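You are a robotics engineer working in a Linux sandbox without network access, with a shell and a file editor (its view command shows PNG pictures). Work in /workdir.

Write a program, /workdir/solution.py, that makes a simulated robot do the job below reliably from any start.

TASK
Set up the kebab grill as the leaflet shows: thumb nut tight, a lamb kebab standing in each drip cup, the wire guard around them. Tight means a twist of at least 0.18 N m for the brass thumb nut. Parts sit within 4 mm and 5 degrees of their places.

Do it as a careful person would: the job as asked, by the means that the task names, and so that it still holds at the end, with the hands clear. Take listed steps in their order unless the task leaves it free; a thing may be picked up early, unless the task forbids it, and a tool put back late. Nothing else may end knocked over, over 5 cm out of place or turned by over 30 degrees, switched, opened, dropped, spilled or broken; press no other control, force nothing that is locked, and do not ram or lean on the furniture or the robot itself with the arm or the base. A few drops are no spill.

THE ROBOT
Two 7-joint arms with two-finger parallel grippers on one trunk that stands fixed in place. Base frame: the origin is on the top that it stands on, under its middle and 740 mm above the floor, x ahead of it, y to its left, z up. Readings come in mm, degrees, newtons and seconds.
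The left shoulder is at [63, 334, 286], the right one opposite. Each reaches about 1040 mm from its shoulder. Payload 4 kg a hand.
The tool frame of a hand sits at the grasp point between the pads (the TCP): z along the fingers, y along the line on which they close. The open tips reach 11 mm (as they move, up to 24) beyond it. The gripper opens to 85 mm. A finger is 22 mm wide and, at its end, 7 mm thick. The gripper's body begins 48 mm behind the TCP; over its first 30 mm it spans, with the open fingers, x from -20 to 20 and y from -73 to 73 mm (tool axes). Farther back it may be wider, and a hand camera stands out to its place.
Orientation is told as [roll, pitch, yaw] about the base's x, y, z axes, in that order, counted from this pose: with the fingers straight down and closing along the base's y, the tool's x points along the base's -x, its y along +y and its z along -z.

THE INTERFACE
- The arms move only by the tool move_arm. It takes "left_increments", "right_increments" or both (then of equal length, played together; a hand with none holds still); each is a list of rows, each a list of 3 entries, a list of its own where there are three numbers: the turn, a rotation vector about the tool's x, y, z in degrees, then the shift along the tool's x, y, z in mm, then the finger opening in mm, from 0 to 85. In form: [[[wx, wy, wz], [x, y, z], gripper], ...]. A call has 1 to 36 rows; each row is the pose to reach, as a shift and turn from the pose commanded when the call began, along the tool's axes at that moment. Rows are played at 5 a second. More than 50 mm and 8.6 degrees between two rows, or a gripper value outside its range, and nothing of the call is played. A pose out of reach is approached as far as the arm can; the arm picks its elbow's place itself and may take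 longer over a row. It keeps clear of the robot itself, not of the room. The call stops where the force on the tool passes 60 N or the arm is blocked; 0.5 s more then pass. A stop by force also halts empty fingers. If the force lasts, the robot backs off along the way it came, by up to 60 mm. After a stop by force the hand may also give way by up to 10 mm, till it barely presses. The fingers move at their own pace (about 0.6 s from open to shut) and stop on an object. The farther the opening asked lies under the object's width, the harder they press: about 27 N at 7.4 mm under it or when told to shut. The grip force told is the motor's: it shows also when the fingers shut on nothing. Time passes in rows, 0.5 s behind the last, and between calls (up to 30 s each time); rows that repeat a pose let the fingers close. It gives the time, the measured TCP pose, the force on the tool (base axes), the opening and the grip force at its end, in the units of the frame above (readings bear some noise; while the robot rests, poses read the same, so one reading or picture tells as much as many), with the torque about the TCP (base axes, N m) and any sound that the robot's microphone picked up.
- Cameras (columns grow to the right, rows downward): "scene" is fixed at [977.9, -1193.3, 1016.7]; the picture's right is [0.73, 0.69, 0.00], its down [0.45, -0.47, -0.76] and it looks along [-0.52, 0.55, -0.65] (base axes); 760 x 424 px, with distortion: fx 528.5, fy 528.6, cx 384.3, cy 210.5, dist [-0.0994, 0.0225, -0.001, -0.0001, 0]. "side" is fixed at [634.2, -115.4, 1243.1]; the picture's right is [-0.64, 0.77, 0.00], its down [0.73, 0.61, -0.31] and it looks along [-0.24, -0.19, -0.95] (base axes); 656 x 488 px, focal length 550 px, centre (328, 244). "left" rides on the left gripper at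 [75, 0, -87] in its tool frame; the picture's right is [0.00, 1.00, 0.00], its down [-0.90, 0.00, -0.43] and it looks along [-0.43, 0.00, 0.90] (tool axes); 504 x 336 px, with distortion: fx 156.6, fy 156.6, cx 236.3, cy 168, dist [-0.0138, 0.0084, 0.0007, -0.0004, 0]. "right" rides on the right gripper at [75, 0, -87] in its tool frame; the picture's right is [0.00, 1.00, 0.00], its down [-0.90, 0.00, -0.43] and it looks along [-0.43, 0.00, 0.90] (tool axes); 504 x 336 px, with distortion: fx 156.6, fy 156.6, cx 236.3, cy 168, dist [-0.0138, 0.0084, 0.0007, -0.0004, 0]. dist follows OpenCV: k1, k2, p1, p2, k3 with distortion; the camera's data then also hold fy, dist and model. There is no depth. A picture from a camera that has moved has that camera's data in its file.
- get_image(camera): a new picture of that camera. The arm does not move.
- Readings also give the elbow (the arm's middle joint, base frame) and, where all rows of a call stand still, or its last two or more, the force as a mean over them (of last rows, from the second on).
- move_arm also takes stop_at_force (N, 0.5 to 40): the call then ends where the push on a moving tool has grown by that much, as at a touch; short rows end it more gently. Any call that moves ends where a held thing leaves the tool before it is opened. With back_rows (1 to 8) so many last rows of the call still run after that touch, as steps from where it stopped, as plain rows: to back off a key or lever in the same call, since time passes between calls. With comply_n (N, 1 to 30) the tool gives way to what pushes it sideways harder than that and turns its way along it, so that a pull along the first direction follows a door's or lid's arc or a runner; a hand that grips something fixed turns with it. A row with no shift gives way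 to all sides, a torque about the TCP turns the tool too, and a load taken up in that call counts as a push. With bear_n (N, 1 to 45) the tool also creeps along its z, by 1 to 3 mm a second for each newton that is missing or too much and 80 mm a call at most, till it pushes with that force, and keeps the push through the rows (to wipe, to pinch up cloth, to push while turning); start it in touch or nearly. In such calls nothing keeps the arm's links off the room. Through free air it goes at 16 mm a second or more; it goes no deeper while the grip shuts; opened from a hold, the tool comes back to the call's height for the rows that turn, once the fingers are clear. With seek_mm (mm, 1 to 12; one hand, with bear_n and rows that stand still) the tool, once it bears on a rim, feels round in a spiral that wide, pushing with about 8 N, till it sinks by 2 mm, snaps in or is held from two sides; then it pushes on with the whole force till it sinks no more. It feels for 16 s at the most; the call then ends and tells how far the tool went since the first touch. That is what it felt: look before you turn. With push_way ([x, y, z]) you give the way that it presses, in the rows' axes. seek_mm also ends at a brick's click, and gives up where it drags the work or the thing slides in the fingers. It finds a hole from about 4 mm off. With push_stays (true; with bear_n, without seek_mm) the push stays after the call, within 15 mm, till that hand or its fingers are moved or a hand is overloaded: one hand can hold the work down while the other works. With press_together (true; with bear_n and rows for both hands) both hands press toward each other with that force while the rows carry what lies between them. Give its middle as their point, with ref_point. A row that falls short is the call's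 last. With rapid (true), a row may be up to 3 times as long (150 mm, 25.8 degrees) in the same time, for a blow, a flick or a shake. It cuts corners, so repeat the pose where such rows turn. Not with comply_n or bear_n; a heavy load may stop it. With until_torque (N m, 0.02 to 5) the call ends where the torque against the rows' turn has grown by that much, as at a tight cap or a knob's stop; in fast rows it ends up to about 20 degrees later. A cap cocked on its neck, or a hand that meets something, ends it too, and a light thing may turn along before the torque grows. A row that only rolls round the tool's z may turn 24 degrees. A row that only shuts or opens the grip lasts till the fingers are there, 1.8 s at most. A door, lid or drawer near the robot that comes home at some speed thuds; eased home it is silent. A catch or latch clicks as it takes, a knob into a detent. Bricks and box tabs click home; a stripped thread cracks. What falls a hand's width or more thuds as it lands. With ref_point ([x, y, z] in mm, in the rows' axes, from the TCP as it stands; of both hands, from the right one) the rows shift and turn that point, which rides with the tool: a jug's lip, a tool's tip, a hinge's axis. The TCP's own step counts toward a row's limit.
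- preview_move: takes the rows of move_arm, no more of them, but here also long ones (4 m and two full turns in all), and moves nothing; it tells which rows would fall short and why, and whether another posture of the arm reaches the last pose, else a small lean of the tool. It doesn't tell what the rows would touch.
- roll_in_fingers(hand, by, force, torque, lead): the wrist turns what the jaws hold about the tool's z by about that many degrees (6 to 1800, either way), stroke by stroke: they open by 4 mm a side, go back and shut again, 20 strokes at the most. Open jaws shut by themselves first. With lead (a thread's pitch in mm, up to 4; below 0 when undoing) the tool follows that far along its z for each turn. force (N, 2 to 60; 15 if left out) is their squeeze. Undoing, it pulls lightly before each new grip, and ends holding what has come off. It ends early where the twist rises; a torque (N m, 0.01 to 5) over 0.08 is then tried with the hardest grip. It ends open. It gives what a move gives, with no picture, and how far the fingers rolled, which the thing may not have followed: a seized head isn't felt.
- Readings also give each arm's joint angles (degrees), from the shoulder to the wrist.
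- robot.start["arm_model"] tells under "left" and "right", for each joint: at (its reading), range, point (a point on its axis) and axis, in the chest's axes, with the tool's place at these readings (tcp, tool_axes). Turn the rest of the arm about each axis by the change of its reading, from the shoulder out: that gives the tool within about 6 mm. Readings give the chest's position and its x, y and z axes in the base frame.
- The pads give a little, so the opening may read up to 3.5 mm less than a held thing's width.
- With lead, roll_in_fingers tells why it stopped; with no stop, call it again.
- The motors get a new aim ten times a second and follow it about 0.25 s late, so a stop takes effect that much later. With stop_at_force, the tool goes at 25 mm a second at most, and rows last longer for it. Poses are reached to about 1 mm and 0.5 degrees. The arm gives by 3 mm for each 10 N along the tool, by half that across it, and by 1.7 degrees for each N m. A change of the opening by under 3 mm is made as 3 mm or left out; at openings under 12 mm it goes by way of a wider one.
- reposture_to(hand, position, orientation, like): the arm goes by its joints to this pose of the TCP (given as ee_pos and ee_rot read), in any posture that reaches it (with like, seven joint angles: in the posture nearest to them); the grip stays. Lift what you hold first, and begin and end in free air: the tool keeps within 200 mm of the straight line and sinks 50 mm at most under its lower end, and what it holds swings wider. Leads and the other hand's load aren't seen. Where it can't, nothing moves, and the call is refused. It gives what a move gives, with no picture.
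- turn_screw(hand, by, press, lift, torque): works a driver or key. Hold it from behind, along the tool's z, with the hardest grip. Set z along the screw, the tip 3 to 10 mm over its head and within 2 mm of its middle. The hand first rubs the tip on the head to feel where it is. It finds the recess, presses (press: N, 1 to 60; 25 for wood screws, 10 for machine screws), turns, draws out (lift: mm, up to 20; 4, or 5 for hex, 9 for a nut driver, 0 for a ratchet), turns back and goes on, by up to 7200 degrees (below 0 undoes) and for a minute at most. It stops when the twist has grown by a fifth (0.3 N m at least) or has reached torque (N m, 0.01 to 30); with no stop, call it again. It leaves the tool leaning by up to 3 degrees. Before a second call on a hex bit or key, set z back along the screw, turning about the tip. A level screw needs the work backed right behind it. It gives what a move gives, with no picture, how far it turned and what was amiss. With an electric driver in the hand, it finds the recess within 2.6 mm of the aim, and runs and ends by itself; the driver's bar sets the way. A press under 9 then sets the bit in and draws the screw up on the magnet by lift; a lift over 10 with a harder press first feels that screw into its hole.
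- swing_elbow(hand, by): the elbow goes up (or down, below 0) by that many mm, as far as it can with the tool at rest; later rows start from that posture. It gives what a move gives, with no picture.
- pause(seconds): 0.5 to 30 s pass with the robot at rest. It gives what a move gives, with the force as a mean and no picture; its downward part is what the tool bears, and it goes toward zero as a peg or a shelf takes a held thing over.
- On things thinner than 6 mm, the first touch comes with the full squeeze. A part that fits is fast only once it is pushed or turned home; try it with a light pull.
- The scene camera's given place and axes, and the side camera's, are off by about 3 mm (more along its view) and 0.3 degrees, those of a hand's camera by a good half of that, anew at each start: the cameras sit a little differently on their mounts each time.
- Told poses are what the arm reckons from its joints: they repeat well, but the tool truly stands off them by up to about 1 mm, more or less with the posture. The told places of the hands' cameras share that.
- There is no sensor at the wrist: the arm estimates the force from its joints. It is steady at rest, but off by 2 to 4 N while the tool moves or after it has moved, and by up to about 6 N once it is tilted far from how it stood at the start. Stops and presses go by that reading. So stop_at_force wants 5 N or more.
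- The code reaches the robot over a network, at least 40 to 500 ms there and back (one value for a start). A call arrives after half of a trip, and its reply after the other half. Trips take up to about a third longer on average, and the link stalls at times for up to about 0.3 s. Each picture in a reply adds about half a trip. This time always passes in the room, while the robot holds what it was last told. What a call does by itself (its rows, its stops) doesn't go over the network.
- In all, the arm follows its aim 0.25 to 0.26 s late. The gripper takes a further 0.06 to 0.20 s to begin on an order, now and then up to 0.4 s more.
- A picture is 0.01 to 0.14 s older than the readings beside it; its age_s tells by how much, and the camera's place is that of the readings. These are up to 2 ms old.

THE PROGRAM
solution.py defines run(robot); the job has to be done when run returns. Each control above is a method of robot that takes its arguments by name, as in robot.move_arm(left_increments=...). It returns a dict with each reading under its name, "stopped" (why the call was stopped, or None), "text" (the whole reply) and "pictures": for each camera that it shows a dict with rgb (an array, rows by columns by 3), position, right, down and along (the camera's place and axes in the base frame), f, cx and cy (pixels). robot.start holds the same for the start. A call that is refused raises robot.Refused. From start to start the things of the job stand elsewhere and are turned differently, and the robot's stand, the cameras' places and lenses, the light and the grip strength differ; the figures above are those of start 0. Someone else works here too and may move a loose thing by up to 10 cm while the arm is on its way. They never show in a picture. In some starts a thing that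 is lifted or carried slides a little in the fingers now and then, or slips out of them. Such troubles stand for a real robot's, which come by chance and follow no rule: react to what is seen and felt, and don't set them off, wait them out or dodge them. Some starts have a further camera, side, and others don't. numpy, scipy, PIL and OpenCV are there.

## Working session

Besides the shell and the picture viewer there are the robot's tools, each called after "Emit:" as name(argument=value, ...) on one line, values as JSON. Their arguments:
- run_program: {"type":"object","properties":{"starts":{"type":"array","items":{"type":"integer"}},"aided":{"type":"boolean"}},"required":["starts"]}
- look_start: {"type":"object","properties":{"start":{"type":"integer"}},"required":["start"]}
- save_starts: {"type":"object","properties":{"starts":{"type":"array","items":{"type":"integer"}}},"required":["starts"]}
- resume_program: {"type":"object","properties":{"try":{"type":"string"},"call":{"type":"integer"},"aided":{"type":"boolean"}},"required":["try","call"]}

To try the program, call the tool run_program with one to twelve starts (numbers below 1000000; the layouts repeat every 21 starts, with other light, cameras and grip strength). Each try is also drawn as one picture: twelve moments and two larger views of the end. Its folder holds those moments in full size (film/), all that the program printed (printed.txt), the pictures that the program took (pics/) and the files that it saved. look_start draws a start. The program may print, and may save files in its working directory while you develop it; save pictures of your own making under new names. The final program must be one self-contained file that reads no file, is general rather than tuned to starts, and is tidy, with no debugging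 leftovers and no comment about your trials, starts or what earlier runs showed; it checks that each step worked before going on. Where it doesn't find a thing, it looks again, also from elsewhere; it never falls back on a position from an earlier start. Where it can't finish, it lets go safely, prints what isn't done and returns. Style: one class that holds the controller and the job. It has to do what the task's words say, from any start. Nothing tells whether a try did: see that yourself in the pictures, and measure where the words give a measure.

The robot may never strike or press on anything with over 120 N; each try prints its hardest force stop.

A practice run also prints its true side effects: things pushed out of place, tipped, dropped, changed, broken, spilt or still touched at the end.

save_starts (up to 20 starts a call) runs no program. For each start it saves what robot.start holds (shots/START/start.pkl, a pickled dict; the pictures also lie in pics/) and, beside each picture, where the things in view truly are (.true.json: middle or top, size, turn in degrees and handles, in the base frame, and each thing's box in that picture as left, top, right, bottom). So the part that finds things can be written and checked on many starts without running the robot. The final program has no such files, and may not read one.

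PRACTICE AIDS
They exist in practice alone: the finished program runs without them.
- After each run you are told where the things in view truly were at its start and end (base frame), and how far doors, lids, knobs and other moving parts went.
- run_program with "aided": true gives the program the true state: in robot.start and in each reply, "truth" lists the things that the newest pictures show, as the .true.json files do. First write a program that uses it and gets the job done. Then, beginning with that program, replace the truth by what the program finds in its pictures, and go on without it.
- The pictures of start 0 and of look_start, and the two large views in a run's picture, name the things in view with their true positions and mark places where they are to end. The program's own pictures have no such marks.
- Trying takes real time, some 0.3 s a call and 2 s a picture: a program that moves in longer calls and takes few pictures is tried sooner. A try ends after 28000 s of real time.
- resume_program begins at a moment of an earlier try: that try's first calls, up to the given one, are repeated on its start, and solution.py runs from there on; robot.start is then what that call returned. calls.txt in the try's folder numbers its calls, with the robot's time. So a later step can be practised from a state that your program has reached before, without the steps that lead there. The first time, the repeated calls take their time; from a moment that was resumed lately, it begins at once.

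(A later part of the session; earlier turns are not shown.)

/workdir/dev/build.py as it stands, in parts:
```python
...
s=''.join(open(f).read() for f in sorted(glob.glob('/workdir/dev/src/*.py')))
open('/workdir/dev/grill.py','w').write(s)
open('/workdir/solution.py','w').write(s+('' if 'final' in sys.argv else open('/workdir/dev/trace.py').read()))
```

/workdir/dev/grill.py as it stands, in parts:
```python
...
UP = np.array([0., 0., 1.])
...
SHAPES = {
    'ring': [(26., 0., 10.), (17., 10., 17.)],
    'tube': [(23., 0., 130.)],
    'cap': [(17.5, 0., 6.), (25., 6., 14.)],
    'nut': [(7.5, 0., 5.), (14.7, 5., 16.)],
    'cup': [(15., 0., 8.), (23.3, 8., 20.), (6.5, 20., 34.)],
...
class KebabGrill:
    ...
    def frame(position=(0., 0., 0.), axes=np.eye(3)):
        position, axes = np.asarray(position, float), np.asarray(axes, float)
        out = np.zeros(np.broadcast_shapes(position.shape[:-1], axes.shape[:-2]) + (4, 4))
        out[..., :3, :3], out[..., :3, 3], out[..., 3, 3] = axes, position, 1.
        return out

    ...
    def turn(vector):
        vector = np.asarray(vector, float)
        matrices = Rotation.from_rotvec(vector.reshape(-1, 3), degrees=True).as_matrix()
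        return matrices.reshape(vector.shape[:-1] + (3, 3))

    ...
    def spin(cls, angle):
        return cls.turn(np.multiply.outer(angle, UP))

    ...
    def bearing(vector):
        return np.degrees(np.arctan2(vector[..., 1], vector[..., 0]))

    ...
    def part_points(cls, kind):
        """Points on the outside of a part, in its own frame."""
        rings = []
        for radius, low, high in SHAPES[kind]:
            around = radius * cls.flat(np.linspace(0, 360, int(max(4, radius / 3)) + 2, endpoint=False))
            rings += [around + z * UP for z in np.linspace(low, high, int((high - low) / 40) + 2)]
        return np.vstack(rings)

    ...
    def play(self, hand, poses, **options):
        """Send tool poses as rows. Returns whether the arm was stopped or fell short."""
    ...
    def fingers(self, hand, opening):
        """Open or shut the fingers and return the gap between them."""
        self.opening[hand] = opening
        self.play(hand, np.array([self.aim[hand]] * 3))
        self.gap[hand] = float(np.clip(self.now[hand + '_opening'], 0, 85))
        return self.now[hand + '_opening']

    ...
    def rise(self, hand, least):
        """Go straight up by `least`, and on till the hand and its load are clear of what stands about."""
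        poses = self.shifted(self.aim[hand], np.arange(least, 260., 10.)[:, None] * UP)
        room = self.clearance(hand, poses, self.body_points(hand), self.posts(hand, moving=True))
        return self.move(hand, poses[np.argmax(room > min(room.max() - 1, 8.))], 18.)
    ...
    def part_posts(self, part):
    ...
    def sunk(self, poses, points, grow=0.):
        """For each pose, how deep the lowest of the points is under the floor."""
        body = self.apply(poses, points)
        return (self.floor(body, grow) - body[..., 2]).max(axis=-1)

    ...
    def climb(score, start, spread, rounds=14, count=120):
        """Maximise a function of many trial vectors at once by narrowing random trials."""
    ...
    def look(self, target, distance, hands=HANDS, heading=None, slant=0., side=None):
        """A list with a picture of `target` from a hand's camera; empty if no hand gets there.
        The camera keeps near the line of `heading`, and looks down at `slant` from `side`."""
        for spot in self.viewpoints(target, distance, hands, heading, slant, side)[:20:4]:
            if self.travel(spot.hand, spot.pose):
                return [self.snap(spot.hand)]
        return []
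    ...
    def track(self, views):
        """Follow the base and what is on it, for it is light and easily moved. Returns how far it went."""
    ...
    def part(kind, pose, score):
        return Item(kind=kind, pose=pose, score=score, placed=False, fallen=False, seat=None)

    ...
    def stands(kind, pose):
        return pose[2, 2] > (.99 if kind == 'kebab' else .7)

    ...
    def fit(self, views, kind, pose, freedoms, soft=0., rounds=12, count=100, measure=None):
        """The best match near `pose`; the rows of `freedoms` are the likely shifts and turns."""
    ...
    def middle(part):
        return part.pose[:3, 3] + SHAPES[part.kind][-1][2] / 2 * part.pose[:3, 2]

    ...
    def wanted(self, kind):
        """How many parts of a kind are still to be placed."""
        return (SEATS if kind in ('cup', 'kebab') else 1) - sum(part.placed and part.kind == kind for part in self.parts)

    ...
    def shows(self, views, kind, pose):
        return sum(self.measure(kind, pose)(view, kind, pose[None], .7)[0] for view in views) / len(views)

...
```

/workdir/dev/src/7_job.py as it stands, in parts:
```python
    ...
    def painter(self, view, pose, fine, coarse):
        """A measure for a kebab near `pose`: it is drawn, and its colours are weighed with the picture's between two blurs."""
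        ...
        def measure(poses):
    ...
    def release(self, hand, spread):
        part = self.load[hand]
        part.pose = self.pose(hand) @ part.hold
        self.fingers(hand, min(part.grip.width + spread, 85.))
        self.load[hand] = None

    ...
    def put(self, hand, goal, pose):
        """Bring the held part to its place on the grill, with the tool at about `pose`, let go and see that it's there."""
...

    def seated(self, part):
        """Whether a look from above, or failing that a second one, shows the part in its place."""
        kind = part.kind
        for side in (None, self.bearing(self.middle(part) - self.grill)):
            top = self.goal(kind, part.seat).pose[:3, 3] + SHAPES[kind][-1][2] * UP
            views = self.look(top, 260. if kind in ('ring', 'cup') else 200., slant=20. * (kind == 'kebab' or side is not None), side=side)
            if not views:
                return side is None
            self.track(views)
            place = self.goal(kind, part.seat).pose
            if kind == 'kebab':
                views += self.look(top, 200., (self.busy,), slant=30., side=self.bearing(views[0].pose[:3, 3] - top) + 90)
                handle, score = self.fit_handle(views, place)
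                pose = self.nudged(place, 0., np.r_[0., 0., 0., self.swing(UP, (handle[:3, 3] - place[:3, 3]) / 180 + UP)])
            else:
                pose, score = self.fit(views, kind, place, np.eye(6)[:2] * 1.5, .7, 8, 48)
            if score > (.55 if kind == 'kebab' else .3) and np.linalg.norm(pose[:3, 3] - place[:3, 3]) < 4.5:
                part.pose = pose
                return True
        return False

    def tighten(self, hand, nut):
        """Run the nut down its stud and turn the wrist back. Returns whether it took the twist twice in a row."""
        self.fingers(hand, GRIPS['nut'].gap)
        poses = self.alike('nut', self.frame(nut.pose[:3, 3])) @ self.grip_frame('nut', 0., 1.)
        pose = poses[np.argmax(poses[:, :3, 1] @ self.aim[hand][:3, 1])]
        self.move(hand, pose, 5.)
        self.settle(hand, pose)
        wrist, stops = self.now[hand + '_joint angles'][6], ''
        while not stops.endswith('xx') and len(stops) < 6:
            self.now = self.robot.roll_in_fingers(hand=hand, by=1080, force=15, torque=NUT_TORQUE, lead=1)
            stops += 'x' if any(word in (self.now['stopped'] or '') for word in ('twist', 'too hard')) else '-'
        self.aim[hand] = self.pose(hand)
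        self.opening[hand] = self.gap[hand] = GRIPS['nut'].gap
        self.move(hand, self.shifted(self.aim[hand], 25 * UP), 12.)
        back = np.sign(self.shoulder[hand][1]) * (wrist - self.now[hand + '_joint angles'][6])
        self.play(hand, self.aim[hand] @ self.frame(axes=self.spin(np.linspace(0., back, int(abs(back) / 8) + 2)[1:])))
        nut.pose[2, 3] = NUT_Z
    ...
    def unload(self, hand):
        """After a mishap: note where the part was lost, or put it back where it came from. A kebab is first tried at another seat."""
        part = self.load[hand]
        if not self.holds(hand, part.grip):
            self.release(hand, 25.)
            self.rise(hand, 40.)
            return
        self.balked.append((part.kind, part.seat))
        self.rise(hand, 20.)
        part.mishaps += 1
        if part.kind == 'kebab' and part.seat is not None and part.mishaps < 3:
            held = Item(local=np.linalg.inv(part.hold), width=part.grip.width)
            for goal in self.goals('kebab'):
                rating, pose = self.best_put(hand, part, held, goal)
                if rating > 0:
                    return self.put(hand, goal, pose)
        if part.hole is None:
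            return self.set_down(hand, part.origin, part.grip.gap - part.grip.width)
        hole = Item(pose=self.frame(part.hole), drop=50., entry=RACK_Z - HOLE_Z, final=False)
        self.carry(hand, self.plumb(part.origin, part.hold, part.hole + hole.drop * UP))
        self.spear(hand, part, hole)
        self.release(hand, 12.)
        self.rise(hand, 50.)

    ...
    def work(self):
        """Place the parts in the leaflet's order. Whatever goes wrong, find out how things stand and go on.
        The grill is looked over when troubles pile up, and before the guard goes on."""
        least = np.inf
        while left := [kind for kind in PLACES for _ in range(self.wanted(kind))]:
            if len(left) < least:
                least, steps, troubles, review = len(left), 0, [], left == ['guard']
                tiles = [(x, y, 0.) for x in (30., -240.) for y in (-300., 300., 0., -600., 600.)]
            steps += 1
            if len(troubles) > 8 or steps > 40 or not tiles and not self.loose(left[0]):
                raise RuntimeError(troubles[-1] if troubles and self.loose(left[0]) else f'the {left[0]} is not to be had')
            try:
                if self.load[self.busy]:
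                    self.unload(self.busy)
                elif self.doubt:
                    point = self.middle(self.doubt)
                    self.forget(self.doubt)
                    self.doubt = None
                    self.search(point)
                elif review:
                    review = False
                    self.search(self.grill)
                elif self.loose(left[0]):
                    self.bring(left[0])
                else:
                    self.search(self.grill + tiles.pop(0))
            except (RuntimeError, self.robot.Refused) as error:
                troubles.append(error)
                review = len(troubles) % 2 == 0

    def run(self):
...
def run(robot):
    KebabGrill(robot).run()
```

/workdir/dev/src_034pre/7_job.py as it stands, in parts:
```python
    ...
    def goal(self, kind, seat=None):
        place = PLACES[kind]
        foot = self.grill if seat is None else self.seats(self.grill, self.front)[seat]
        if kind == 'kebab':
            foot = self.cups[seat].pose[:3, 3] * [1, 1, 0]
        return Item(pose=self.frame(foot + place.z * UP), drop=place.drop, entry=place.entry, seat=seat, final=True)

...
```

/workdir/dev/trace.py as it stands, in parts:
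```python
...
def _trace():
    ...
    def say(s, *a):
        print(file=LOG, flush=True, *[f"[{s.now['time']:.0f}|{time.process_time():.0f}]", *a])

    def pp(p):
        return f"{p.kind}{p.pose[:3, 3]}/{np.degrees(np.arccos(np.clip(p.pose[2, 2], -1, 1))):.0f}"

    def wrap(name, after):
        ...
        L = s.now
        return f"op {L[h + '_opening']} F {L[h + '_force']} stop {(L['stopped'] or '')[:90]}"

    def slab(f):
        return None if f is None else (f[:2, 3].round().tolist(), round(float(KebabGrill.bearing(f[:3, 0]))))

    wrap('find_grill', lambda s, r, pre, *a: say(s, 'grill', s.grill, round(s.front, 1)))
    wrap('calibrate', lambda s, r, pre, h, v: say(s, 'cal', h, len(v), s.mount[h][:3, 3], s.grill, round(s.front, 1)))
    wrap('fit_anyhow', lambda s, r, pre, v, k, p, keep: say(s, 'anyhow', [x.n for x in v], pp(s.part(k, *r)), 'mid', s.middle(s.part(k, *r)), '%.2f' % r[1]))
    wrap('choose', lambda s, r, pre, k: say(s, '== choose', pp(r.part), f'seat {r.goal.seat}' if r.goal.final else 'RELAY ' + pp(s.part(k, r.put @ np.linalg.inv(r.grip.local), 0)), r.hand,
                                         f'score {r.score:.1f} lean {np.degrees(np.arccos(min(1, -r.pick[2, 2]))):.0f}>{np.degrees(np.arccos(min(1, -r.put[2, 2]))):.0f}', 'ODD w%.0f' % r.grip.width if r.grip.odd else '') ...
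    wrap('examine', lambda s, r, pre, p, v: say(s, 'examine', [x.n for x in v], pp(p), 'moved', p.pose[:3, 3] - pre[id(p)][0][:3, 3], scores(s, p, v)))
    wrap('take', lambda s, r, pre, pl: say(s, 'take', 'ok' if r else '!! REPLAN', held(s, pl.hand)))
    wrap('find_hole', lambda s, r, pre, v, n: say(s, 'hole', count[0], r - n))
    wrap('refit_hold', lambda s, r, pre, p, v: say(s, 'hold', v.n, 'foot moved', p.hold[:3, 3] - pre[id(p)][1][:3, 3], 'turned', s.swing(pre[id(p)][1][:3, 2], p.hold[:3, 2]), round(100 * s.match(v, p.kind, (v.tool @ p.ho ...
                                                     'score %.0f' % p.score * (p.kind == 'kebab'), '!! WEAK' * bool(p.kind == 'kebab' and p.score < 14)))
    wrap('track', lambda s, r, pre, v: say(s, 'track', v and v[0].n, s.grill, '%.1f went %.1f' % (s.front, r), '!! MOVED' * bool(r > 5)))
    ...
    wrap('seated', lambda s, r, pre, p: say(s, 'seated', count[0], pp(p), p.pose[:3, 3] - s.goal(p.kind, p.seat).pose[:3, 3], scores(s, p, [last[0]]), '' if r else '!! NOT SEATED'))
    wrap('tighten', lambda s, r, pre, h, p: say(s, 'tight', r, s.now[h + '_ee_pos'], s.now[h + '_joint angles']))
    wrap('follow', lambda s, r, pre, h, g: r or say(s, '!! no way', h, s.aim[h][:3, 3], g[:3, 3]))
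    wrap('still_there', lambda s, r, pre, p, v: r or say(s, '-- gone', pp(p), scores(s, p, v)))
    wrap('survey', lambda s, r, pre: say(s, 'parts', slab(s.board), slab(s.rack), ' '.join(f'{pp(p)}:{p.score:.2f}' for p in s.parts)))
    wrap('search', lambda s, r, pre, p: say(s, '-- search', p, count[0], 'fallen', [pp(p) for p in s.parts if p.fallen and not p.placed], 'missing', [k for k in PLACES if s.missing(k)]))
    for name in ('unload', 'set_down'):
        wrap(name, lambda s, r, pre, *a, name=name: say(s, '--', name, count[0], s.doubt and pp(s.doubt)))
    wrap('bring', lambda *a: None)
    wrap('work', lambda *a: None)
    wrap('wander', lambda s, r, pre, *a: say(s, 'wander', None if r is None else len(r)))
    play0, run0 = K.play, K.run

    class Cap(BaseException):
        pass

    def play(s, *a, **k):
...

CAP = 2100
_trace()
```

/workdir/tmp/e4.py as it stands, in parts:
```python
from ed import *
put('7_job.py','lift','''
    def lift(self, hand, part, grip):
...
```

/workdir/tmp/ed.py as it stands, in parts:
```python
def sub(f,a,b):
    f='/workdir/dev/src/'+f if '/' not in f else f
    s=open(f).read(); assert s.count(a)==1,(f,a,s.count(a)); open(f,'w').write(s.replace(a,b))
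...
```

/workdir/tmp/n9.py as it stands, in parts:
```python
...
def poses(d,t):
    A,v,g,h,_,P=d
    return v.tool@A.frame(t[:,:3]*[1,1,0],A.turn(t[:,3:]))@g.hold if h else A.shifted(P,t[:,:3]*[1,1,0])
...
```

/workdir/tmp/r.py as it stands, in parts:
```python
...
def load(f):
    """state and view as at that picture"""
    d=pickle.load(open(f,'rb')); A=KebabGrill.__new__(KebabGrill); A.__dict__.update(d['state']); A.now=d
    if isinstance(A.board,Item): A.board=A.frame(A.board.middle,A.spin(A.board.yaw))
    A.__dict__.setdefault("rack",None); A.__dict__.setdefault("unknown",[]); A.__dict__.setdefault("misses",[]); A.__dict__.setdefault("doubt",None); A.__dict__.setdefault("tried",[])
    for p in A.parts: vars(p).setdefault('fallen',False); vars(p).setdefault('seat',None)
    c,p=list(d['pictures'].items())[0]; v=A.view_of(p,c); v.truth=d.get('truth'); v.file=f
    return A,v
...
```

```bash
cd /workdir/tmp && cp -r ../dev/src ../dev/src_039 && cat > e40.py <<'E'
from ed import *
put('7_job.py','seated','''
    def seated(self, part):
        """Whether a look from above, or failing that a second one, shows the part in its place."""
        kind = part.kind
        for side in (None, self.bearing(self.middle(part) - self.grill)):
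            top = self.goal(kind, part.seat).pose[:3, 3] + SHAPES[kind][-1][2] * UP
            slant = 20. * (kind == 'kebab' or side is not None)
            views = self.look(top, 260. if kind in ('ring', 'cup') else 200., slant=slant, side=side)
            if not views:
                return side is None
            self.track(views)
            place = self.goal(kind, part.seat).pose
            if kind == 'kebab':
                views += self.look(top, 200., (self.busy,), slant=30., side=self.bearing(views[0].pose[:3, 3] - top) + 90)
                pose, score = self.fit_lean(views, place)
                sits = score > 4.2 and self.stands('kebab', pose)
            else:
                pose, score = self.fit(views, kind, place, np.eye(6)[:2] * 1.5, .7, 8, 48)
                sits = score > .3 and np.linalg.norm(pose[:3, 3] - place[:3, 3]) < 4.5
            if sits:
                part.pose = pose
                return True
        return False

    def fit_lean(self, views, upright):
        """A kebab that stands on its tip as the pictures have it lean, and how well it shows."""
        def leaning(trials):
            return upright @ self.frame(axes=self.turn(trials * [1, 1, 0]) @ self.spin(trials[:, 2]))

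        def score(*blurs):
            measures = [self.painter(view, upright, *blurs) for view in views]
            return lambda trials: np.mean([measure(leaning(trials)) for measure in measures], axis=0) - .05 * (trials[:, :2] ** 2).sum(1)

        best, _ = self.climb(score(1.2, 5.), np.zeros(3), [2.5, 2.5, 30.], 6, 64)
        best, top = self.climb(score(.3, 1.8), best, [1., 1., 15.], 6, 64)
        return leaning(best[None])[0], top
''')
sub('7_job.py','''            steps += 1
''','''            steps += 1
            self.unknown = self.part_posts(self.doubt) if self.doubt and not self.load[self.busy] else []
''')
sub('/workdir/dev/trace.py',"[x.n for x in v], pp(s.part(k, *r))","count[0], len(v), pp(s.part(k, *r))")
sub('/workdir/dev/trace.py',"    wrap('bring', lambda *a: None)","    wrap('fit_lean', lambda s, r, pre, v, u: say(s, 'lean %.1f score %.1f' % (np.degrees(np.arccos(r[0][2, 2])), r[1]), '!! WEAK' * bool(r[1] < 6)))\n    wrap('bring', lambda *a: None)")
sub('/workdir/dev/trace.py',"CAP = 2100","CAP = 2600")
E
python e40.py && python ../dev/build.py && grep -n "unknown" ../dev/src/*.py
```

```text
../dev/src/0_head.py:110:        self.parts, self.cups, self.unknown, self.misses, self.tried, self.balked = [], {}, [], [], [], []
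../dev/src/1_motion.py:160:        """How far points keep inside the work area; the room behind and beside it is unknown."""
../dev/src/2_plan.py:19:        posts = self.robot_posts(hand, moving) + self.unknown
../dev/src/6_scene.py:45:        self.unknown = []
../dev/src/7_job.py:379:        self.unknown = [(0., 0., 3000., -1., 195.)]
../dev/src/7_job.py:396:            self.unknown = self.part_posts(self.doubt) if self.doubt and not self.load[self.busy] else []
```

```bash
cd /workdir/tmp && cat > e41.py <<'E'
from ed import *
sub('7_job.py','''            self.release(hand, 25.)
            self.rise(hand, 40.)
''','''            self.release(hand, 25.)
            part.pose[2, 3] += min(self.sunk(part.pose, self.part_points(part.kind)) + 10, 0.)
            self.rise(hand, 40.)
''')
E
python e41.py && cat > b2.py <<'E'
def body(A):
    """the whole job, with parts let go on the way as practice"""
    rng=np.random.default_rng(int(A.now['left_ee_pos'][0]*10)%1000+SEED)
    left={k:int(p)+int(rng.random()<p%1) for k,p in DROPS.items()}; K=type(A); play=K.play; state={'n':None}
    print('PLAN',left)
    lift=K.lift
    def lift2(s,hand,part,grip):
        state['n']=None
        if left.get(part.kind,0)>0 and not part.fallen and rng.random()<left[part.kind]/s.wanted(part.kind)*2.5:
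            left[part.kind]-=1; state['n']=int(rng.integers(*ROWS.get(part.kind,(2,11))))
        return lift(s,hand,part,grip)
    def play2(s,hand,poses,**o):
        if state['n'] is None or not s.load[hand]: return play(s,hand,poses,**o)
        n=state['n']
        if len(poses)<n: state['n']-=len(poses); return play(s,hand,poses,**o)
        state['n']=None; play(s,hand,poses[:n],**o)
        part=s.load[hand]; print('DROP',part.kind,(s.pose(hand)@part.hold)[:3,3].round(),'t',round(s.now['time']))
        s.fingers(hand,part.grip.width+5); s.fingers(hand,part.grip.shut); s.now['stopped']='let go'
        return True
    K.lift=lift2; K.play=play2
    A.run()
SEED=0
DROPS={'nut':.6,'kebab':1,'guard':.6}
ROWS={'guard':(2,8),'kebab':(2,10),'nut':(2,12)}
E
python exp.py b2.py && cd .. && python -c "import solution"
```

```text
(no output)
```

Emit:
run_program(starts=[24,29,43,44,46,48,49,51,55,60,54,47], aided=true)

```text
start 24: the program ran to its end; ended at 1555 s after 712 calls; force stops 0; side effects: none; picture: runs/040_start24/film.png
truly, at the start (base frame, mm): orange grill base middle [195.0, 150.0, 102.0], turned 90.0 degrees; ceramic ring middle [165.0, -29.0, 19.0], turned 90.0 degrees; glass tube middle [204.0, -246.0, 75.0], turned -99.0 degrees; tube cap middle [165.0, -103.0, 17.0], turned 90.0 degrees; drip cup middle [273.0, -268.0, 27.0], turned 82.0 degrees; lamb kebab middle [333.0, 321.0, 100.0], turned 90.0 degrees; drip cup middle [222.0, -350.0, 17.0], turned 28.0 degrees; lamb kebab middle [273.0, 318.0, 100.0], turned 140.0 degrees; drip cup middle [325.0, -103.0, 27.0], turned 90.0 degrees; lamb kebab middle [213.0, 321.0, 100.0], turned -170.0 degrees; drip cup middle [403.0, -72.0, 17.0], turned 38.0 degrees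; lamb kebab middle [157.0, 317.0, 100.0], turned -120.0 degrees; drip cup middle [85.0, -162.0, 17.0], turned 118.0 degrees; lamb kebab middle [307.0, 369.0, 100.0], turned -70.0 degrees; drip cup middle [245.0, -177.0, 27.0], turned 90.0 degrees; lamb kebab middle [247.0, 373.0, 100.0], turned -20.0 degrees
truly, at the end (base frame, mm): orange grill base middle [195.0, 150.0, 102.0], turned 90.0 degrees; ceramic ring middle [195.0, 149.0, 56.0], turned 149.0 degrees; glass tube middle [195.0, 150.0, 123.0], turned -59.0 degrees; tube cap middle [196.0, 150.0, 189.0], turned 109.0 degrees; drip cup middle [180.0, 84.0, 65.0], turned -17.0 degrees; lamb kebab middle [136.0, 123.0, 148.0], turned -2.0 degrees; drip cup middle [133.0, 180.0, 65.0], turned -147.0 degrees; lamb kebab middle [239.0, 98.0, 148.0], turned 4.0 degrees; drip cup middle [181.0, 216.0, 65.0], turned 70.0 degrees; lamb kebab middle [233.0, 207.0, 148.0], turned 92.0 degrees; drip cup middle [262.0, 149.0, 65.0], turned -41.0 degrees; lamb kebab middle [132.0, 185.0, 148.0], turned 109.0 degrees; drip cup middle [238.0, 97.0, 65.0], turned 59.0 degrees; lamb kebab middle [178.0, 220.0, 148.0], turned -110.0 degrees; drip cup middle [133.0, 120.0, 65.0], turned 22.0 degrees; lamb kebab middle [177.0, 83.0, 148.0], turned -51.0 degrees
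PLAN {'nut': 0, 'kebab': 1, 'guard': 1}
DROP kebab [183. 372. 246.] t 1031
DROP guard [175. 593.  47.] t 1446

start 29: the program ran to its end; ended at 1740 s after 738 calls; force stops 0; side effects: none; picture: runs/040_start29/film.png
truly, at the start (base frame, mm): orange grill base middle [245.0, -300.0, 102.0], turned 90.0 degrees; ceramic ring middle [142.0, -583.0, 9.0], turned -47.0 degrees; glass tube middle [232.0, -697.0, 75.0], turned -167.0 degrees; tube cap middle [151.0, -489.0, 9.0], turned -49.0 degrees; drip cup middle [408.0, -757.0, 18.0], turned -129.0 degrees; lamb kebab middle [384.0, -134.0, 100.0], turned 87.0 degrees; drip cup middle [228.0, -789.0, 17.0], turned -59.0 degrees; lamb kebab middle [324.0, -133.0, 100.0], turned 137.0 degrees; drip cup middle [435.0, -548.0, 22.0], turned 97.0 degrees; lamb kebab middle [264.0, -127.0, 100.0], turned -173.0 degrees; drip cup middle [442.0, -359.0, 17.0], turned 5.0 degrees; lamb kebab middle [208.0, -127.0, 100.0], turned -123.0 degrees; drip cup middle [311.0, -717.0, 27.0], turned 113.0 degrees; lamb kebab middle [361.0, -85.0, 100.0], turned -73.0 degrees; drip cup middle [152.0, -667.0, 18.0], turned 62.0 degrees; lamb kebab middle [302.0, -77.0, 100.0], turned -23.0 degrees
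truly, at the end (base frame, mm): orange grill base middle [294.0, -318.0, 102.0], turned 91.0 degrees; ceramic ring middle [294.0, -318.0, 56.0], turned -118.0 degrees; glass tube middle [293.0, -317.0, 123.0], turned 14.0 degrees; tube cap middle [294.0, -318.0, 189.0], turned 54.0 degrees; drip cup middle [234.0, -348.0, 65.0], turned 98.0 degrees; lamb kebab middle [364.0, -317.0, 148.0], turned 167.0 degrees; drip cup middle [362.0, -317.0, 65.0], turned -98.0 degrees; lamb kebab middle [336.0, -264.0, 148.0], turned 168.0 degrees; drip cup middle [277.0, -252.0, 65.0], turned -68.0 degrees; lamb kebab middle [234.0, -288.0, 148.0], turned -52.0 degrees; drip cup middle [231.0, -289.0, 65.0], turned 81.0 degrees; lamb kebab middle [232.0, -344.0, 148.0], turned 148.0 degrees; drip cup middle [336.0, -370.0, 65.0], turned -156.0 degrees; lamb kebab middle [274.0, -255.0, 148.0], turned 77.0 degrees; drip cup middle [335.0, -265.0, 65.0], turned 103.0 degrees; lamb kebab middle [284.0, -387.0, 148.0], turned 118.0 degrees
PLAN {'nut': 0, 'kebab': 1, 'guard': 1}
DROP kebab [ 230. -159.  178.] t 989
DROP guard [281. 110.  69.] t 1651

start 43: the program ran to its end; ended at 1389 s after 737 calls; force stops 0; side effects: none; picture: runs/040_start43/film.png
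truly, at the start (base frame, mm): orange grill base middle [295.0, -300.0, 102.0], turned 90.0 degrees; ceramic ring middle [194.0, -484.0, 9.0], turned -20.0 degrees; glass tube middle [186.0, -611.0, 65.0], turned 93.0 degrees; tube cap middle [282.0, -503.0, 17.0], turned 93.0 degrees; drip cup middle [400.0, -792.0, 17.0], turned 35.0 degrees; lamb kebab middle [433.0, -129.0, 100.0], turned 90.0 degrees; drip cup middle [463.0, -644.0, 27.0], turned -145.0 degrees; lamb kebab middle [373.0, -132.0, 100.0], turned 140.0 degrees; drip cup middle [425.0, -553.0, 27.0], turned 90.0 degrees; lamb kebab middle [313.0, -129.0, 100.0], turned -170.0 degrees; drip cup middle [487.0, -486.0, 18.0], turned 163.0 degrees; lamb kebab middle [257.0, -133.0, 100.0], turned -120.0 degrees; drip cup middle [296.0, -703.0, 27.0], turned 84.0 degrees; lamb kebab middle [407.0, -81.0, 100.0], turned -70.0 degrees; drip cup middle [246.0, -794.0, 17.0], turned -96.0 degrees; lamb kebab middle [347.0, -77.0, 100.0], turned -20.0 degrees
truly, at the end (base frame, mm): orange grill base middle [295.0, -300.0, 102.0], turned 90.0 degrees; ceramic ring middle [295.0, -300.0, 56.0], turned -80.0 degrees; glass tube middle [295.0, -300.0, 123.0], turned 100.0 degrees; tube cap middle [295.0, -300.0, 189.0], turned -127.0 degrees; drip cup middle [234.0, -330.0, 65.0], turned -79.0 degrees; lamb kebab middle [343.0, -245.0, 148.0], turned 40.0 degrees; drip cup middle [281.0, -367.0, 65.0], turned 177.0 degrees; lamb kebab middle [335.0, -349.0, 148.0], turned 119.0 degrees; drip cup middle [364.0, -299.0, 65.0], turned 149.0 degrees; lamb kebab middle [362.0, -302.0, 148.0], turned -90.0 degrees; drip cup middle [280.0, -234.0, 65.0], turned -130.0 degrees; lamb kebab middle [232.0, -334.0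, 148.0], turned 86.0 degrees; drip cup middle [338.0, -353.0, 65.0], turned 178.0 degrees; lamb kebab middle [279.0, -233.0, 148.0], turned -150.0 degrees; drip cup middle [338.0, -247.0, 65.0], turned 22.0 degrees; lamb kebab middle [237.0, -267.0, 148.0], turned 89.0 degrees
PLAN {'nut': 1, 'kebab': 1, 'guard': 0}
DROP nut [ 430. -483.  192.] t 236
DROP kebab [ 258. -134.   86.] t 847

start 44: the program ran to its end; ended at 1508 s after 761 calls; force stops 0; side effects: none; picture: runs/040_start44/film.png
truly, at the start (base frame, mm): orange grill base middle [243.0, -292.0, 102.0], turned 89.0 degrees; ceramic ring middle [145.0, -490.0, 14.0], turned 110.0 degrees; glass tube middle [245.0, -841.0, 23.0], turned 180.0 degrees; tube cap middle [223.0, -524.0, 17.0], turned -95.0 degrees; drip cup middle [404.0, -757.0, 21.0], turned 179.0 degrees; lamb kebab middle [383.0, -129.0, 100.0], turned 90.0 degrees; drip cup middle [417.0, -627.0, 27.0], turned -69.0 degrees; lamb kebab middle [323.0, -132.0, 100.0], turned 140.0 degrees; drip cup middle [375.0, -553.0, 27.0], turned 90.0 degrees; lamb kebab middle [263.0, -129.0, 100.0], turned -170.0 degrees; drip cup middle [450.0, -313.0, 17.0], turned -48.0 degrees; lamb kebab middle [207.0, -133.0, 100.0], turned -120.0 degrees; drip cup middle [321.0, -639.0, 27.0], turned 62.0 degrees; lamb kebab middle [357.0, -81.0, 100.0], turned -70.0 degrees; drip cup middle [156.0, -613.0, 22.0], turned -175.0 degrees; lamb kebab middle [297.0, -77.0, 100.0], turned -20.0 degrees
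truly, at the end (base frame, mm): orange grill base middle [243.0, -292.0, 102.0], turned 89.0 degrees; ceramic ring middle [243.0, -293.0, 56.0], turned 58.0 degrees; glass tube middle [244.0, -292.0, 123.0], turned 176.0 degrees; tube cap middle [244.0, -293.0, 189.0], turned -86.0 degrees; drip cup middle [230.0, -225.0, 65.0], turned -110.0 degrees; lamb kebab middle [287.0, -244.0, 148.0], turned 107.0 degrees; drip cup middle [181.0, -320.0, 65.0], turned 20.0 degrees; lamb kebab middle [281.0, -348.0, 148.0], turned 100.0 degrees; drip cup middle [287.0, -239.0, 65.0], turned 129.0 degrees; lamb kebab middle [312.0, -297.0, 148.0], turned 110.0 degrees; drip cup middle [312.0, -293.0, 65.0], turned -18.0 degrees; lamb kebab middle [183.0, -267.0, 148.0], turned -90.0 degrees; drip cup middle [285.0, -346.0, 65.0], turned 168.0 degrees; lamb kebab middle [231.0, -228.0, 148.0], turned -66.0 degrees; drip cup middle [183.0, -262.0, 65.0], turned -72.0 degrees; lamb kebab middle [226.0, -355.0, 148.0], turned 177.0 degrees
PLAN {'nut': 0, 'kebab': 1, 'guard': 0}
DROP kebab [351. -77. 100.] t 1063

start 46: the program ran to its end; ended at 1414 s after 688 calls; force stops 0; side effects: none; picture: runs/040_start46/film.png
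truly, at the start (base frame, mm): orange grill base middle [343.0, -292.0, 102.0], turned 94.0 degrees; ceramic ring middle [315.0, -479.0, 19.0], turned 90.0 degrees; glass tube middle [244.0, -732.0, 65.0], turned -50.0 degrees; tube cap middle [242.0, -498.0, 7.0], turned 178.0 degrees; drip cup middle [526.0, -753.0, 22.0], turned -82.0 degrees; lamb kebab middle [483.0, -129.0, 100.0], turned 90.0 degrees; drip cup middle [451.0, -764.0, 17.0], turned -137.0 degrees; lamb kebab middle [423.0, -132.0, 100.0], turned 140.0 degrees; drip cup middle [537.0, -564.0, 18.0], turned 19.0 degrees; lamb kebab middle [363.0, -129.0, 100.0], turned -170.0 degrees; drip cup middle [551.0, -452.0, 17.0], turned -176.0 degrees; lamb kebab middle [307.0, -133.0, 100.0], turned -120.0 degrees; drip cup middle [362.0, -729.0, 27.0], turned -121.0 degrees; lamb kebab middle [457.0, -81.0, 100.0], turned -70.0 degrees; drip cup middle [446.0, -649.0, 27.0], turned -11.0 degrees; lamb kebab middle [397.0, -77.0, 100.0], turned -20.0 degrees
truly, at the end (base frame, mm): orange grill base middle [343.0, -292.0, 102.0], turned 94.0 degrees; ceramic ring middle [343.0, -292.0, 56.0], turned 173.0 degrees; glass tube middle [344.0, -292.0, 123.0], turned 44.0 degrees; tube cap middle [344.0, -292.0, 189.0], turned -68.0 degrees; drip cup middle [323.0, -226.0, 65.0], turned -108.0 degrees; lamb kebab middle [385.0, -236.0, 148.0], turned 35.0 degrees; drip cup middle [284.0, -327.0, 65.0], turned -85.0 degrees; lamb kebab middle [387.0, -339.0, 148.0], turned 134.0 degrees; drip cup middle [411.0, -286.0, 65.0], turned 3.0 degrees; lamb kebab middle [413.0, -290.0, 148.0], turned -96.0 degrees; drip cup middle [382.0, -235.0, 65.0], turned -174.0 degrees; lamb kebab middle [285.0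, -329.0, 148.0], turned -38.0 degrees; drip cup middle [390.0, -342.0, 65.0], turned -47.0 degrees; lamb kebab middle [336.0, -356.0, 148.0], turned 114.0 degrees; drip cup middle [334.0, -359.0, 65.0], turned 43.0 degrees; lamb kebab middle [277.0, -264.0, 148.0], turned -165.0 degrees
PLAN {'nut': 0, 'kebab': 1, 'guard': 1}
DROP kebab [ 317. -218.  213.] t 840
DROP guard [382.  15. 169.] t 1305

start 48: the program ran to its end; ended at 1655 s after 849 calls; force stops 0; side effects: none; picture: runs/040_start48/film.png
truly, at the start (base frame, mm): orange grill base middle [244.0, -301.0, 102.0], turned 90.0 degrees; ceramic ring middle [215.0, -479.0, 19.0], turned 90.0 degrees; glass tube middle [66.0, -629.0, 22.0], turned -86.0 degrees; tube cap middle [145.0, -540.0, 7.0], turned -118.0 degrees; drip cup middle [300.0, -699.0, 27.0], turned 134.0 degrees; lamb kebab middle [383.0, -129.0, 100.0], turned 90.0 degrees; drip cup middle [216.0, -780.0, 17.0], turned 109.0 degrees; lamb kebab middle [323.0, -132.0, 100.0], turned 140.0 degrees; drip cup middle [375.0, -553.0, 27.0], turned 90.0 degrees; lamb kebab middle [263.0, -129.0, 100.0], turned -170.0 degrees; drip cup middle [437.0, -491.0, 18.0], turned 178.0 degrees; lamb kebab middle [207.0, -133.0, 100.0], turned -120.0 degrees; drip cup middle [315.0, -781.0, 17.0], turned 132.0 degrees; lamb kebab middle [357.0, -81.0, 100.0], turned -70.0 degrees; drip cup middle [295.0, -627.0, 27.0], turned 90.0 degrees; lamb kebab middle [297.0, -77.0, 100.0], turned -20.0 degrees
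truly, at the end (base frame, mm): orange grill base middle [244.0, -301.0, 102.0], turned 90.0 degrees; ceramic ring middle [244.0, -301.0, 56.0], turned 130.0 degrees; glass tube middle [245.0, -301.0, 123.0], turned 163.0 degrees; tube cap middle [244.0, -301.0, 189.0], turned -128.0 degrees; drip cup middle [229.0, -368.0, 65.0], turned 154.0 degrees; lamb kebab middle [282.0, -248.0, 148.0], turned -150.0 degrees; drip cup middle [286.0, -355.0, 65.0], turned 79.0 degrees; lamb kebab middle [290.0, -358.0, 148.0], turned 120.0 degrees; drip cup middle [313.0, -301.0, 65.0], turned -180.0 degrees; lamb kebab middle [313.0, -298.0, 148.0], turned 110.0 degrees; drip cup middle [228.0, -234.0, 65.0], turned -111.0 degrees; lamb kebab middle [229.0, -367.0, 148.0], turned 160.0 degrees; drip cup middle [182.0, -332.0, 65.0], turned -158.0 degrees; lamb kebab middle [230.0, -235.0, 148.0], turned 61.0 degrees; drip cup middle [286.0, -247.0, 65.0], turned -130.0 degrees; lamb kebab middle [184.0, -333.0, 148.0], turned -40.0 degrees
PLAN {'nut': 1, 'kebab': 1, 'guard': 1}
DROP nut [ 384. -500.  145.] t 305
DROP kebab [ 232. -109.  192.] t 1036
DROP guard [284.  89. 107.] t 1570

start 49: the program ran to its end; ended at 1423 s after 684 calls; force stops 0; side effects: none; picture: runs/040_start49/film.png
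truly, at the start (base frame, mm): orange grill base middle [295.0, -300.0, 102.0], turned 90.0 degrees; ceramic ring middle [265.0, -479.0, 19.0], turned 90.0 degrees; glass tube middle [244.0, -835.0, 22.0], turned -179.0 degrees; tube cap middle [267.0, -574.0, 17.0], turned -148.0 degrees; drip cup middle [434.0, -798.0, 17.0], turned -71.0 degrees; lamb kebab middle [433.0, -129.0, 100.0], turned 90.0 degrees; drip cup middle [425.0, -627.0, 27.0], turned 90.0 degrees; lamb kebab middle [373.0, -132.0, 100.0], turned 140.0 degrees; drip cup middle [450.0, -559.0, 27.0], turned 160.0 degrees; lamb kebab middle [313.0, -129.0, 100.0], turned -170.0 degrees; drip cup middle [484.0, -483.0, 21.0], turned -16.0 degrees; lamb kebab middle [257.0, -133.0, 100.0], turned -120.0 degrees; drip cup middle [415.0, -697.0, 27.0], turned -46.0 degrees; lamb kebab middle [407.0, -81.0, 100.0], turned -70.0 degrees; drip cup middle [194.0, -604.0, 17.0], turned 88.0 degrees; lamb kebab middle [347.0, -77.0, 100.0], turned -20.0 degrees
truly, at the end (base frame, mm): orange grill base middle [296.0, -299.0, 102.0], turned 89.0 degrees; ceramic ring middle [297.0, -299.0, 56.0], turned 50.0 degrees; glass tube middle [297.0, -298.0, 123.0], turned 153.0 degrees; tube cap middle [296.0, -299.0, 189.0], turned -50.0 degrees; drip cup middle [234.0, -328.0, 65.0], turned -2.0 degrees; lamb kebab middle [344.0, -245.0, 148.0], turned 30.0 degrees; drip cup middle [364.0, -299.0, 65.0], turned 157.0 degrees; lamb kebab middle [336.0, -353.0, 148.0], turned 169.0 degrees; drip cup middle [339.0, -247.0, 65.0], turned 139.0 degrees; lamb kebab middle [362.0, -304.0, 148.0], turned -101.0 degrees; drip cup middle [283.0, -232.0, 65.0], turned -85.0 degrees; lamb kebab middle [277.0,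 -362.0, 148.0], turned -172.0 degrees; drip cup middle [338.0, -353.0, 65.0], turned 48.0 degrees; lamb kebab middle [283.0, -227.0, 148.0], turned -101.0 degrees; drip cup middle [280.0, -366.0, 65.0], turned 37.0 degrees; lamb kebab middle [239.0, -329.0, 148.0], turned 19.0 degrees
PLAN {'nut': 0, 'kebab': 1, 'guard': 0}
DROP kebab [ 376. -175.   95.] t 1095

start 51: the program ran to its end; ended at 1700 s after 887 calls; force stops 0; side effects: none; picture: runs/040_start51/film.png
truly, at the start (base frame, mm): orange grill base middle [244.0, -309.0, 102.0], turned 88.0 degrees; ceramic ring middle [215.0, -479.0, 19.0], turned 90.0 degrees; glass tube middle [230.0, -661.0, 75.0], turned 178.0 degrees; tube cap middle [172.0, -555.0, 17.0], turned -111.0 degrees; drip cup middle [153.0, -741.0, 18.0], turned -149.0 degrees; lamb kebab middle [383.0, -129.0, 100.0], turned 90.0 degrees; drip cup middle [375.0, -627.0, 27.0], turned 90.0 degrees; lamb kebab middle [323.0, -132.0, 100.0], turned 140.0 degrees; drip cup middle [375.0, -553.0, 27.0], turned 90.0 degrees; lamb kebab middle [263.0, -129.0, 100.0], turned -170.0 degrees; drip cup middle [455.0, -422.0, 17.0], turned -71.0 degrees; lamb kebab middle [207.0, -133.0, 100.0], turned -120.0 degrees; drip cup middle [286.0, -769.0, 17.0], turned 53.0 degrees; lamb kebab middle [357.0, -81.0, 100.0], turned -70.0 degrees; drip cup middle [381.0, -755.0, 22.0], turned 180.0 degrees; lamb kebab middle [297.0, -77.0, 100.0], turned -20.0 degrees
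truly, at the end (base frame, mm): orange grill base middle [244.0, -308.0, 102.0], turned 88.0 degrees; ceramic ring middle [244.0, -309.0, 56.0], turned 48.0 degrees; glass tube middle [244.0, -309.0, 123.0], turned -165.0 degrees; tube cap middle [243.0, -309.0, 189.0], turned -57.0 degrees; drip cup middle [284.0, -364.0, 65.0], turned 168.0 degrees; lamb kebab middle [282.0, -359.0, 148.0], turned 56.0 degrees; drip cup middle [311.0, -311.0, 65.0], turned 168.0 degrees; lamb kebab middle [231.0, -245.0, 148.0], turned 167.0 degrees; drip cup middle [183.0, -276.0, 65.0], turned 107.0 degrees; lamb kebab middle [287.0, -261.0, 148.0], turned -143.0 degrees; drip cup middle [289.0, -257.0, 65.0], turned -74.0 degrees; lamb kebab middle [313.0, -307.0, 148.0], turned -161.0 degrees; drip cup middle [227.0, -375.0, 65.0], turned 90.0 degrees; lamb kebab middle [182.0, -275.0, 148.0], turned -162.0 degrees; drip cup middle [230.0, -241.0, 65.0], turned 150.0 degrees; lamb kebab middle [182.0, -331.0, 148.0], turned 17.0 degrees
PLAN {'nut': 1, 'kebab': 1, 'guard': 0}
DROP nut [ 211. -584.   94.] t 242
DROP kebab [ 209. -135.   85.] t 892

start 55: the program ran to its end; ended at 1727 s after 942 calls; force stops 0; side effects: none; picture: runs/040_start55/film.png
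truly, at the start (base frame, mm): orange grill base middle [345.0, -300.0, 102.0], turned 90.0 degrees; ceramic ring middle [315.0, -479.0, 19.0], turned 90.0 degrees; glass tube middle [362.0, -693.0, 75.0], turned -137.0 degrees; tube cap middle [279.0, -550.0, 17.0], turned 163.0 degrees; drip cup middle [233.0, -630.0, 17.0], turned 138.0 degrees; lamb kebab middle [483.0, -129.0, 100.0], turned 90.0 degrees; drip cup middle [443.0, -627.0, 27.0], turned -139.0 degrees; lamb kebab middle [423.0, -132.0, 100.0], turned 140.0 degrees; drip cup middle [509.0, -557.0, 27.0], turned -88.0 degrees; lamb kebab middle [363.0, -129.0, 100.0], turned -170.0 degrees; drip cup middle [533.0, -486.0, 22.0], turned -129.0 degrees; lamb kebab middle [307.0, -133.0, 100.0], turned -120.0 degrees; drip cup middle [477.0, -728.0, 27.0], turned 1.0 degrees; lamb kebab middle [457.0, -81.0, 100.0], turned -70.0 degrees; drip cup middle [327.0, -781.0, 17.0], turned 70.0 degrees; lamb kebab middle [397.0, -77.0, 100.0], turned -20.0 degrees
truly, at the end (base frame, mm): orange grill base middle [345.0, -300.0, 102.0], turned 90.0 degrees; ceramic ring middle [345.0, -300.0, 56.0], turned 160.0 degrees; glass tube middle [345.0, -301.0, 123.0], turned -29.0 degrees; tube cap middle [345.0, -300.0, 189.0], turned -32.0 degrees; drip cup middle [388.0, -353.0, 65.0], turned 111.0 degrees; lamb kebab middle [384.0, -249.0, 148.0], turned 30.0 degrees; drip cup middle [387.0, -248.0, 65.0], turned -39.0 degrees; lamb kebab middle [327.0, -238.0, 148.0], turned -40.0 degrees; drip cup middle [413.0, -301.0, 65.0], turned -8.0 degrees; lamb kebab middle [413.0, -296.0, 148.0], turned -80.0 degrees; drip cup middle [330.0, -235.0, 65.0], turned 130.0 degrees; lamb kebab middle [283.0,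 -327.0, 148.0], turned -120.0 degrees; drip cup middle [330.0, -367.0, 65.0], turned -121.0 degrees; lamb kebab middle [389.0, -349.0, 148.0], turned 139.0 degrees; drip cup middle [285.0, -330.0, 65.0], turned 110.0 degrees; lamb kebab middle [282.0, -275.0, 148.0], turned 175.0 degrees
PLAN {'nut': 0, 'kebab': 1, 'guard': 1}
DROP kebab [ 393. -172.   92.] t 981
DROP guard [382.  88.  78.] t 1270
Not done: 1 guard (no hand gets a grip on a guard)

start 60: the program ran to its end; ended at 2603 s after 1172 calls; force stops 0; side effects: none; picture: runs/040_start60/film.png
truly, at the start (base frame, mm): orange grill base middle [245.0, -240.0, 102.0], turned 88.0 degrees; ceramic ring middle [224.0, -497.0, 19.0], turned -110.0 degrees; glass tube middle [67.0, -654.0, 22.0], turned 92.0 degrees; tube cap middle [142.0, -475.0, 7.0], turned 125.0 degrees; drip cup middle [281.0, -628.0, 27.0], turned 76.0 degrees; lamb kebab middle [383.0, -79.0, 100.0], turned 90.0 degrees; drip cup middle [357.0, -633.0, 27.0], turned 61.0 degrees; lamb kebab middle [323.0, -82.0, 100.0], turned 140.0 degrees; drip cup middle [375.0, -503.0, 27.0], turned 90.0 degrees; lamb kebab middle [263.0, -79.0, 100.0], turned -170.0 degrees; drip cup middle [450.0, -422.0, 17.0], turned -55.0 degrees; lamb kebab middle [207.0, -83.0, 100.0], turned -120.0 degrees; drip cup middle [257.0, -720.0, 17.0], turned 173.0 degrees; lamb kebab middle [357.0, -31.0, 100.0], turned -70.0 degrees; drip cup middle [355.0, -730.0, 17.0], turned 111.0 degrees; lamb kebab middle [297.0, -27.0, 100.0], turned -20.0 degrees
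truly, at the end (base frame, mm): orange grill base middle [245.0, -239.0, 102.0], turned 88.0 degrees; ceramic ring middle [244.0, -239.0, 56.0], turned -130.0 degrees; glass tube middle [245.0, -239.0, 123.0], turned -7.0 degrees; tube cap middle [245.0, -240.0, 189.0], turned 103.0 degrees; drip cup middle [289.0, -187.0, 65.0], turned 159.0 degrees; lamb kebab middle [121.0, -84.0, 18.0], turned 66.0 degrees; drip cup middle [401.0, -217.0, 17.0], turned -33.0 degrees; lamb kebab middle [282.0, -291.0, 148.0], turned 93.0 degrees; drip cup middle [195.0, -121.0, 25.0], turned -115.0 degrees; lamb kebab middle [255.0, -201.0, 73.0], turned 30.0 degrees; drip cup middle [182.0, -266.0, 65.0], turned -23.0 degrees; lamb kebab middle [376.0, -161.0, 26.0], turned 175.0 degrees; drip cup middle [284.0, -295.0, 65.0], turned -161.0 degrees; lamb kebab middle [179.0, -208.0, 148.0], turned 42.0 degrees; drip cup middle [227.0, -306.0, 65.0], turned 169.0 degrees; lamb kebab middle [222.0, -305.0, 148.0], turned 177.0 degrees
PLAN {'nut': 1, 'kebab': 1, 'guard': 1}
DROP nut [ 255. -567.   55.] t 293
DROP kebab [208. -85.  70.] t 976
TIME CAP

start 54: the program ran to its end; ended at 1897 s after 978 calls; force stops 0; side effects: none; picture: runs/040_start54/film.png
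truly, at the start (base frame, mm): orange grill base middle [245.0, 600.0, 102.0], turned 90.0 degrees; ceramic ring middle [215.0, 421.0, 19.0], turned 90.0 degrees; glass tube middle [242.0, 56.0, 22.0], turned 180.0 degrees; tube cap middle [176.0, 334.0, 17.0], turned -160.0 degrees; drip cup middle [351.0, 197.0, 27.0], turned 145.0 degrees; lamb kebab middle [383.0, 771.0, 100.0], turned 90.0 degrees; drip cup middle [375.0, 273.0, 27.0], turned 90.0 degrees; lamb kebab middle [323.0, 768.0, 100.0], turned 140.0 degrees; drip cup middle [375.0, 347.0, 27.0], turned 90.0 degrees; lamb kebab middle [263.0, 771.0, 100.0], turned -170.0 degrees; drip cup middle [437.0, 369.0, 18.0], turned -15.0 degrees; lamb kebab middle [207.0, 767.0, 100.0], turned -120.0 degrees; drip cup middle [328.0, 127.0, 17.0], turned -170.0 degrees; lamb kebab middle [357.0, 819.0, 100.0], turned -70.0 degrees; drip cup middle [295.0, 273.0, 27.0], turned 90.0 degrees; lamb kebab middle [297.0, 823.0, 100.0], turned -20.0 degrees
truly, at the end (base frame, mm): orange grill base middle [245.0, 600.0, 102.0], turned 90.0 degrees; ceramic ring middle [246.0, 600.0, 56.0], turned 51.0 degrees; glass tube middle [245.0, 600.0, 123.0], turned -76.0 degrees; tube cap middle [245.0, 599.0, 189.0], turned 110.0 degrees; drip cup middle [288.0, 546.0, 65.0], turned -127.0 degrees; lamb kebab middle [235.0, 666.0, 148.0], turned -31.0 degrees; drip cup middle [288.0, 654.0, 65.0], turned 116.0 degrees; lamb kebab middle [180.0, 627.0, 148.0], turned -147.0 degrees; drip cup middle [313.0, 600.0, 65.0], turned 81.0 degrees; lamb kebab middle [290.0, 649.0, 148.0], turned 150.0 degrees; drip cup middle [229.0, 667.0, 65.0], turned 111.0 degrees; lamb kebab middle [229.0, 535.0, 148.0], turned 141.0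 degrees; drip cup middle [231.0, 534.0, 65.0], turned -109.0 degrees; lamb kebab middle [284.0, 549.0, 148.0], turned -59.0 degrees; drip cup middle [184.0, 630.0, 65.0], turned -150.0 degrees; lamb kebab middle [187.0, 567.0, 148.0], turned -10.0 degrees
PLAN {'nut': 1, 'kebab': 1, 'guard': 1}
DROP kebab [304. 752. 141.] t 1431
DROP guard [287. 976. 126.] t 1815

start 47: the program ran to its end; ended at 2601 s after 1125 calls; force stops 3, the hardest at 81 N; side effects: grill cup2 on the floor; grill cup4 on the floor; kebab3 broken; picture: runs/040_start47/film.png
truly, at the start (base frame, mm): orange grill base middle [245.0, 0.0, 102.0], turned 90.0 degrees; ceramic ring middle [215.0, -179.0, 19.0], turned 90.0 degrees; glass tube middle [274.0, -487.0, 65.0], turned -142.0 degrees; tube cap middle [152.0, -268.0, 9.0], turned 178.0 degrees; drip cup middle [401.0, -390.0, 27.0], turned -177.0 degrees; lamb kebab middle [383.0, 171.0, 100.0], turned 90.0 degrees; drip cup middle [372.0, -493.0, 17.0], turned 128.0 degrees; lamb kebab middle [323.0, 168.0, 100.0], turned 140.0 degrees; drip cup middle [375.0, -253.0, 27.0], turned 90.0 degrees; lamb kebab middle [263.0, 171.0, 100.0], turned -170.0 degrees; drip cup middle [436.0, -151.0, 21.0], turned -103.0 degrees; lamb kebab middle [207.0, 167.0, 100.0], turned -120.0 degrees; drip cup middle [279.0, -397.0, 27.0], turned 94.0 degrees; lamb kebab middle [357.0, 219.0, 100.0], turned -70.0 degrees; drip cup middle [176.0, -341.0, 27.0], turned -175.0 degrees; lamb kebab middle [297.0, 223.0, 100.0], turned -20.0 degrees
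truly, at the end (base frame, mm): orange grill base middle [321.0, -76.0, 102.0], turned 57.0 degrees; ceramic ring middle [322.0, -76.0, 56.0], turned -103.0 degrees; glass tube middle [321.0, -75.0, 123.0], turned 175.0 degrees; tube cap middle [322.0, -76.0, 189.0], turned -34.0 degrees; drip cup middle [226.0, -132.0, 60.0], turned -39.0 degrees; lamb kebab middle [470.0, 128.0, 12.0], turned -88.0 degrees; drip cup middle [332.0, -31.0, 76.0], turned 25.0 degrees; lamb kebab middle [301.0, -154.0, 66.0], turned 120.0 degrees; drip cup middle [398.0, -372.0, -723.0], turned -95.0 degrees; lamb kebab middle [286.0, -71.0, 67.0], turned -19.0 degrees; drip cup middle [306.0, 166.0, 53.0], turned 124.0 degrees; lamb kebab middle [365.0, -49.0, 96.0], turned -166.0 degrees; drip cup middle [1121.0, 262.0, -723.0], turned -41.0 degrees; lamb kebab middle [224.0, -91.0, 84.0], turned 12.0 degrees; drip cup middle [374.0, -114.0, 71.0], turned -61.0 degrees; lamb kebab middle [269.0, -17.0, 129.0], turned -77.0 degrees
PLAN {'nut': 0, 'kebab': 1, 'guard': 1}
DROP kebab [360. 217.  55.] t 1268
DROP guard [260. 477.  57.] t 1696
TIME CAP
```

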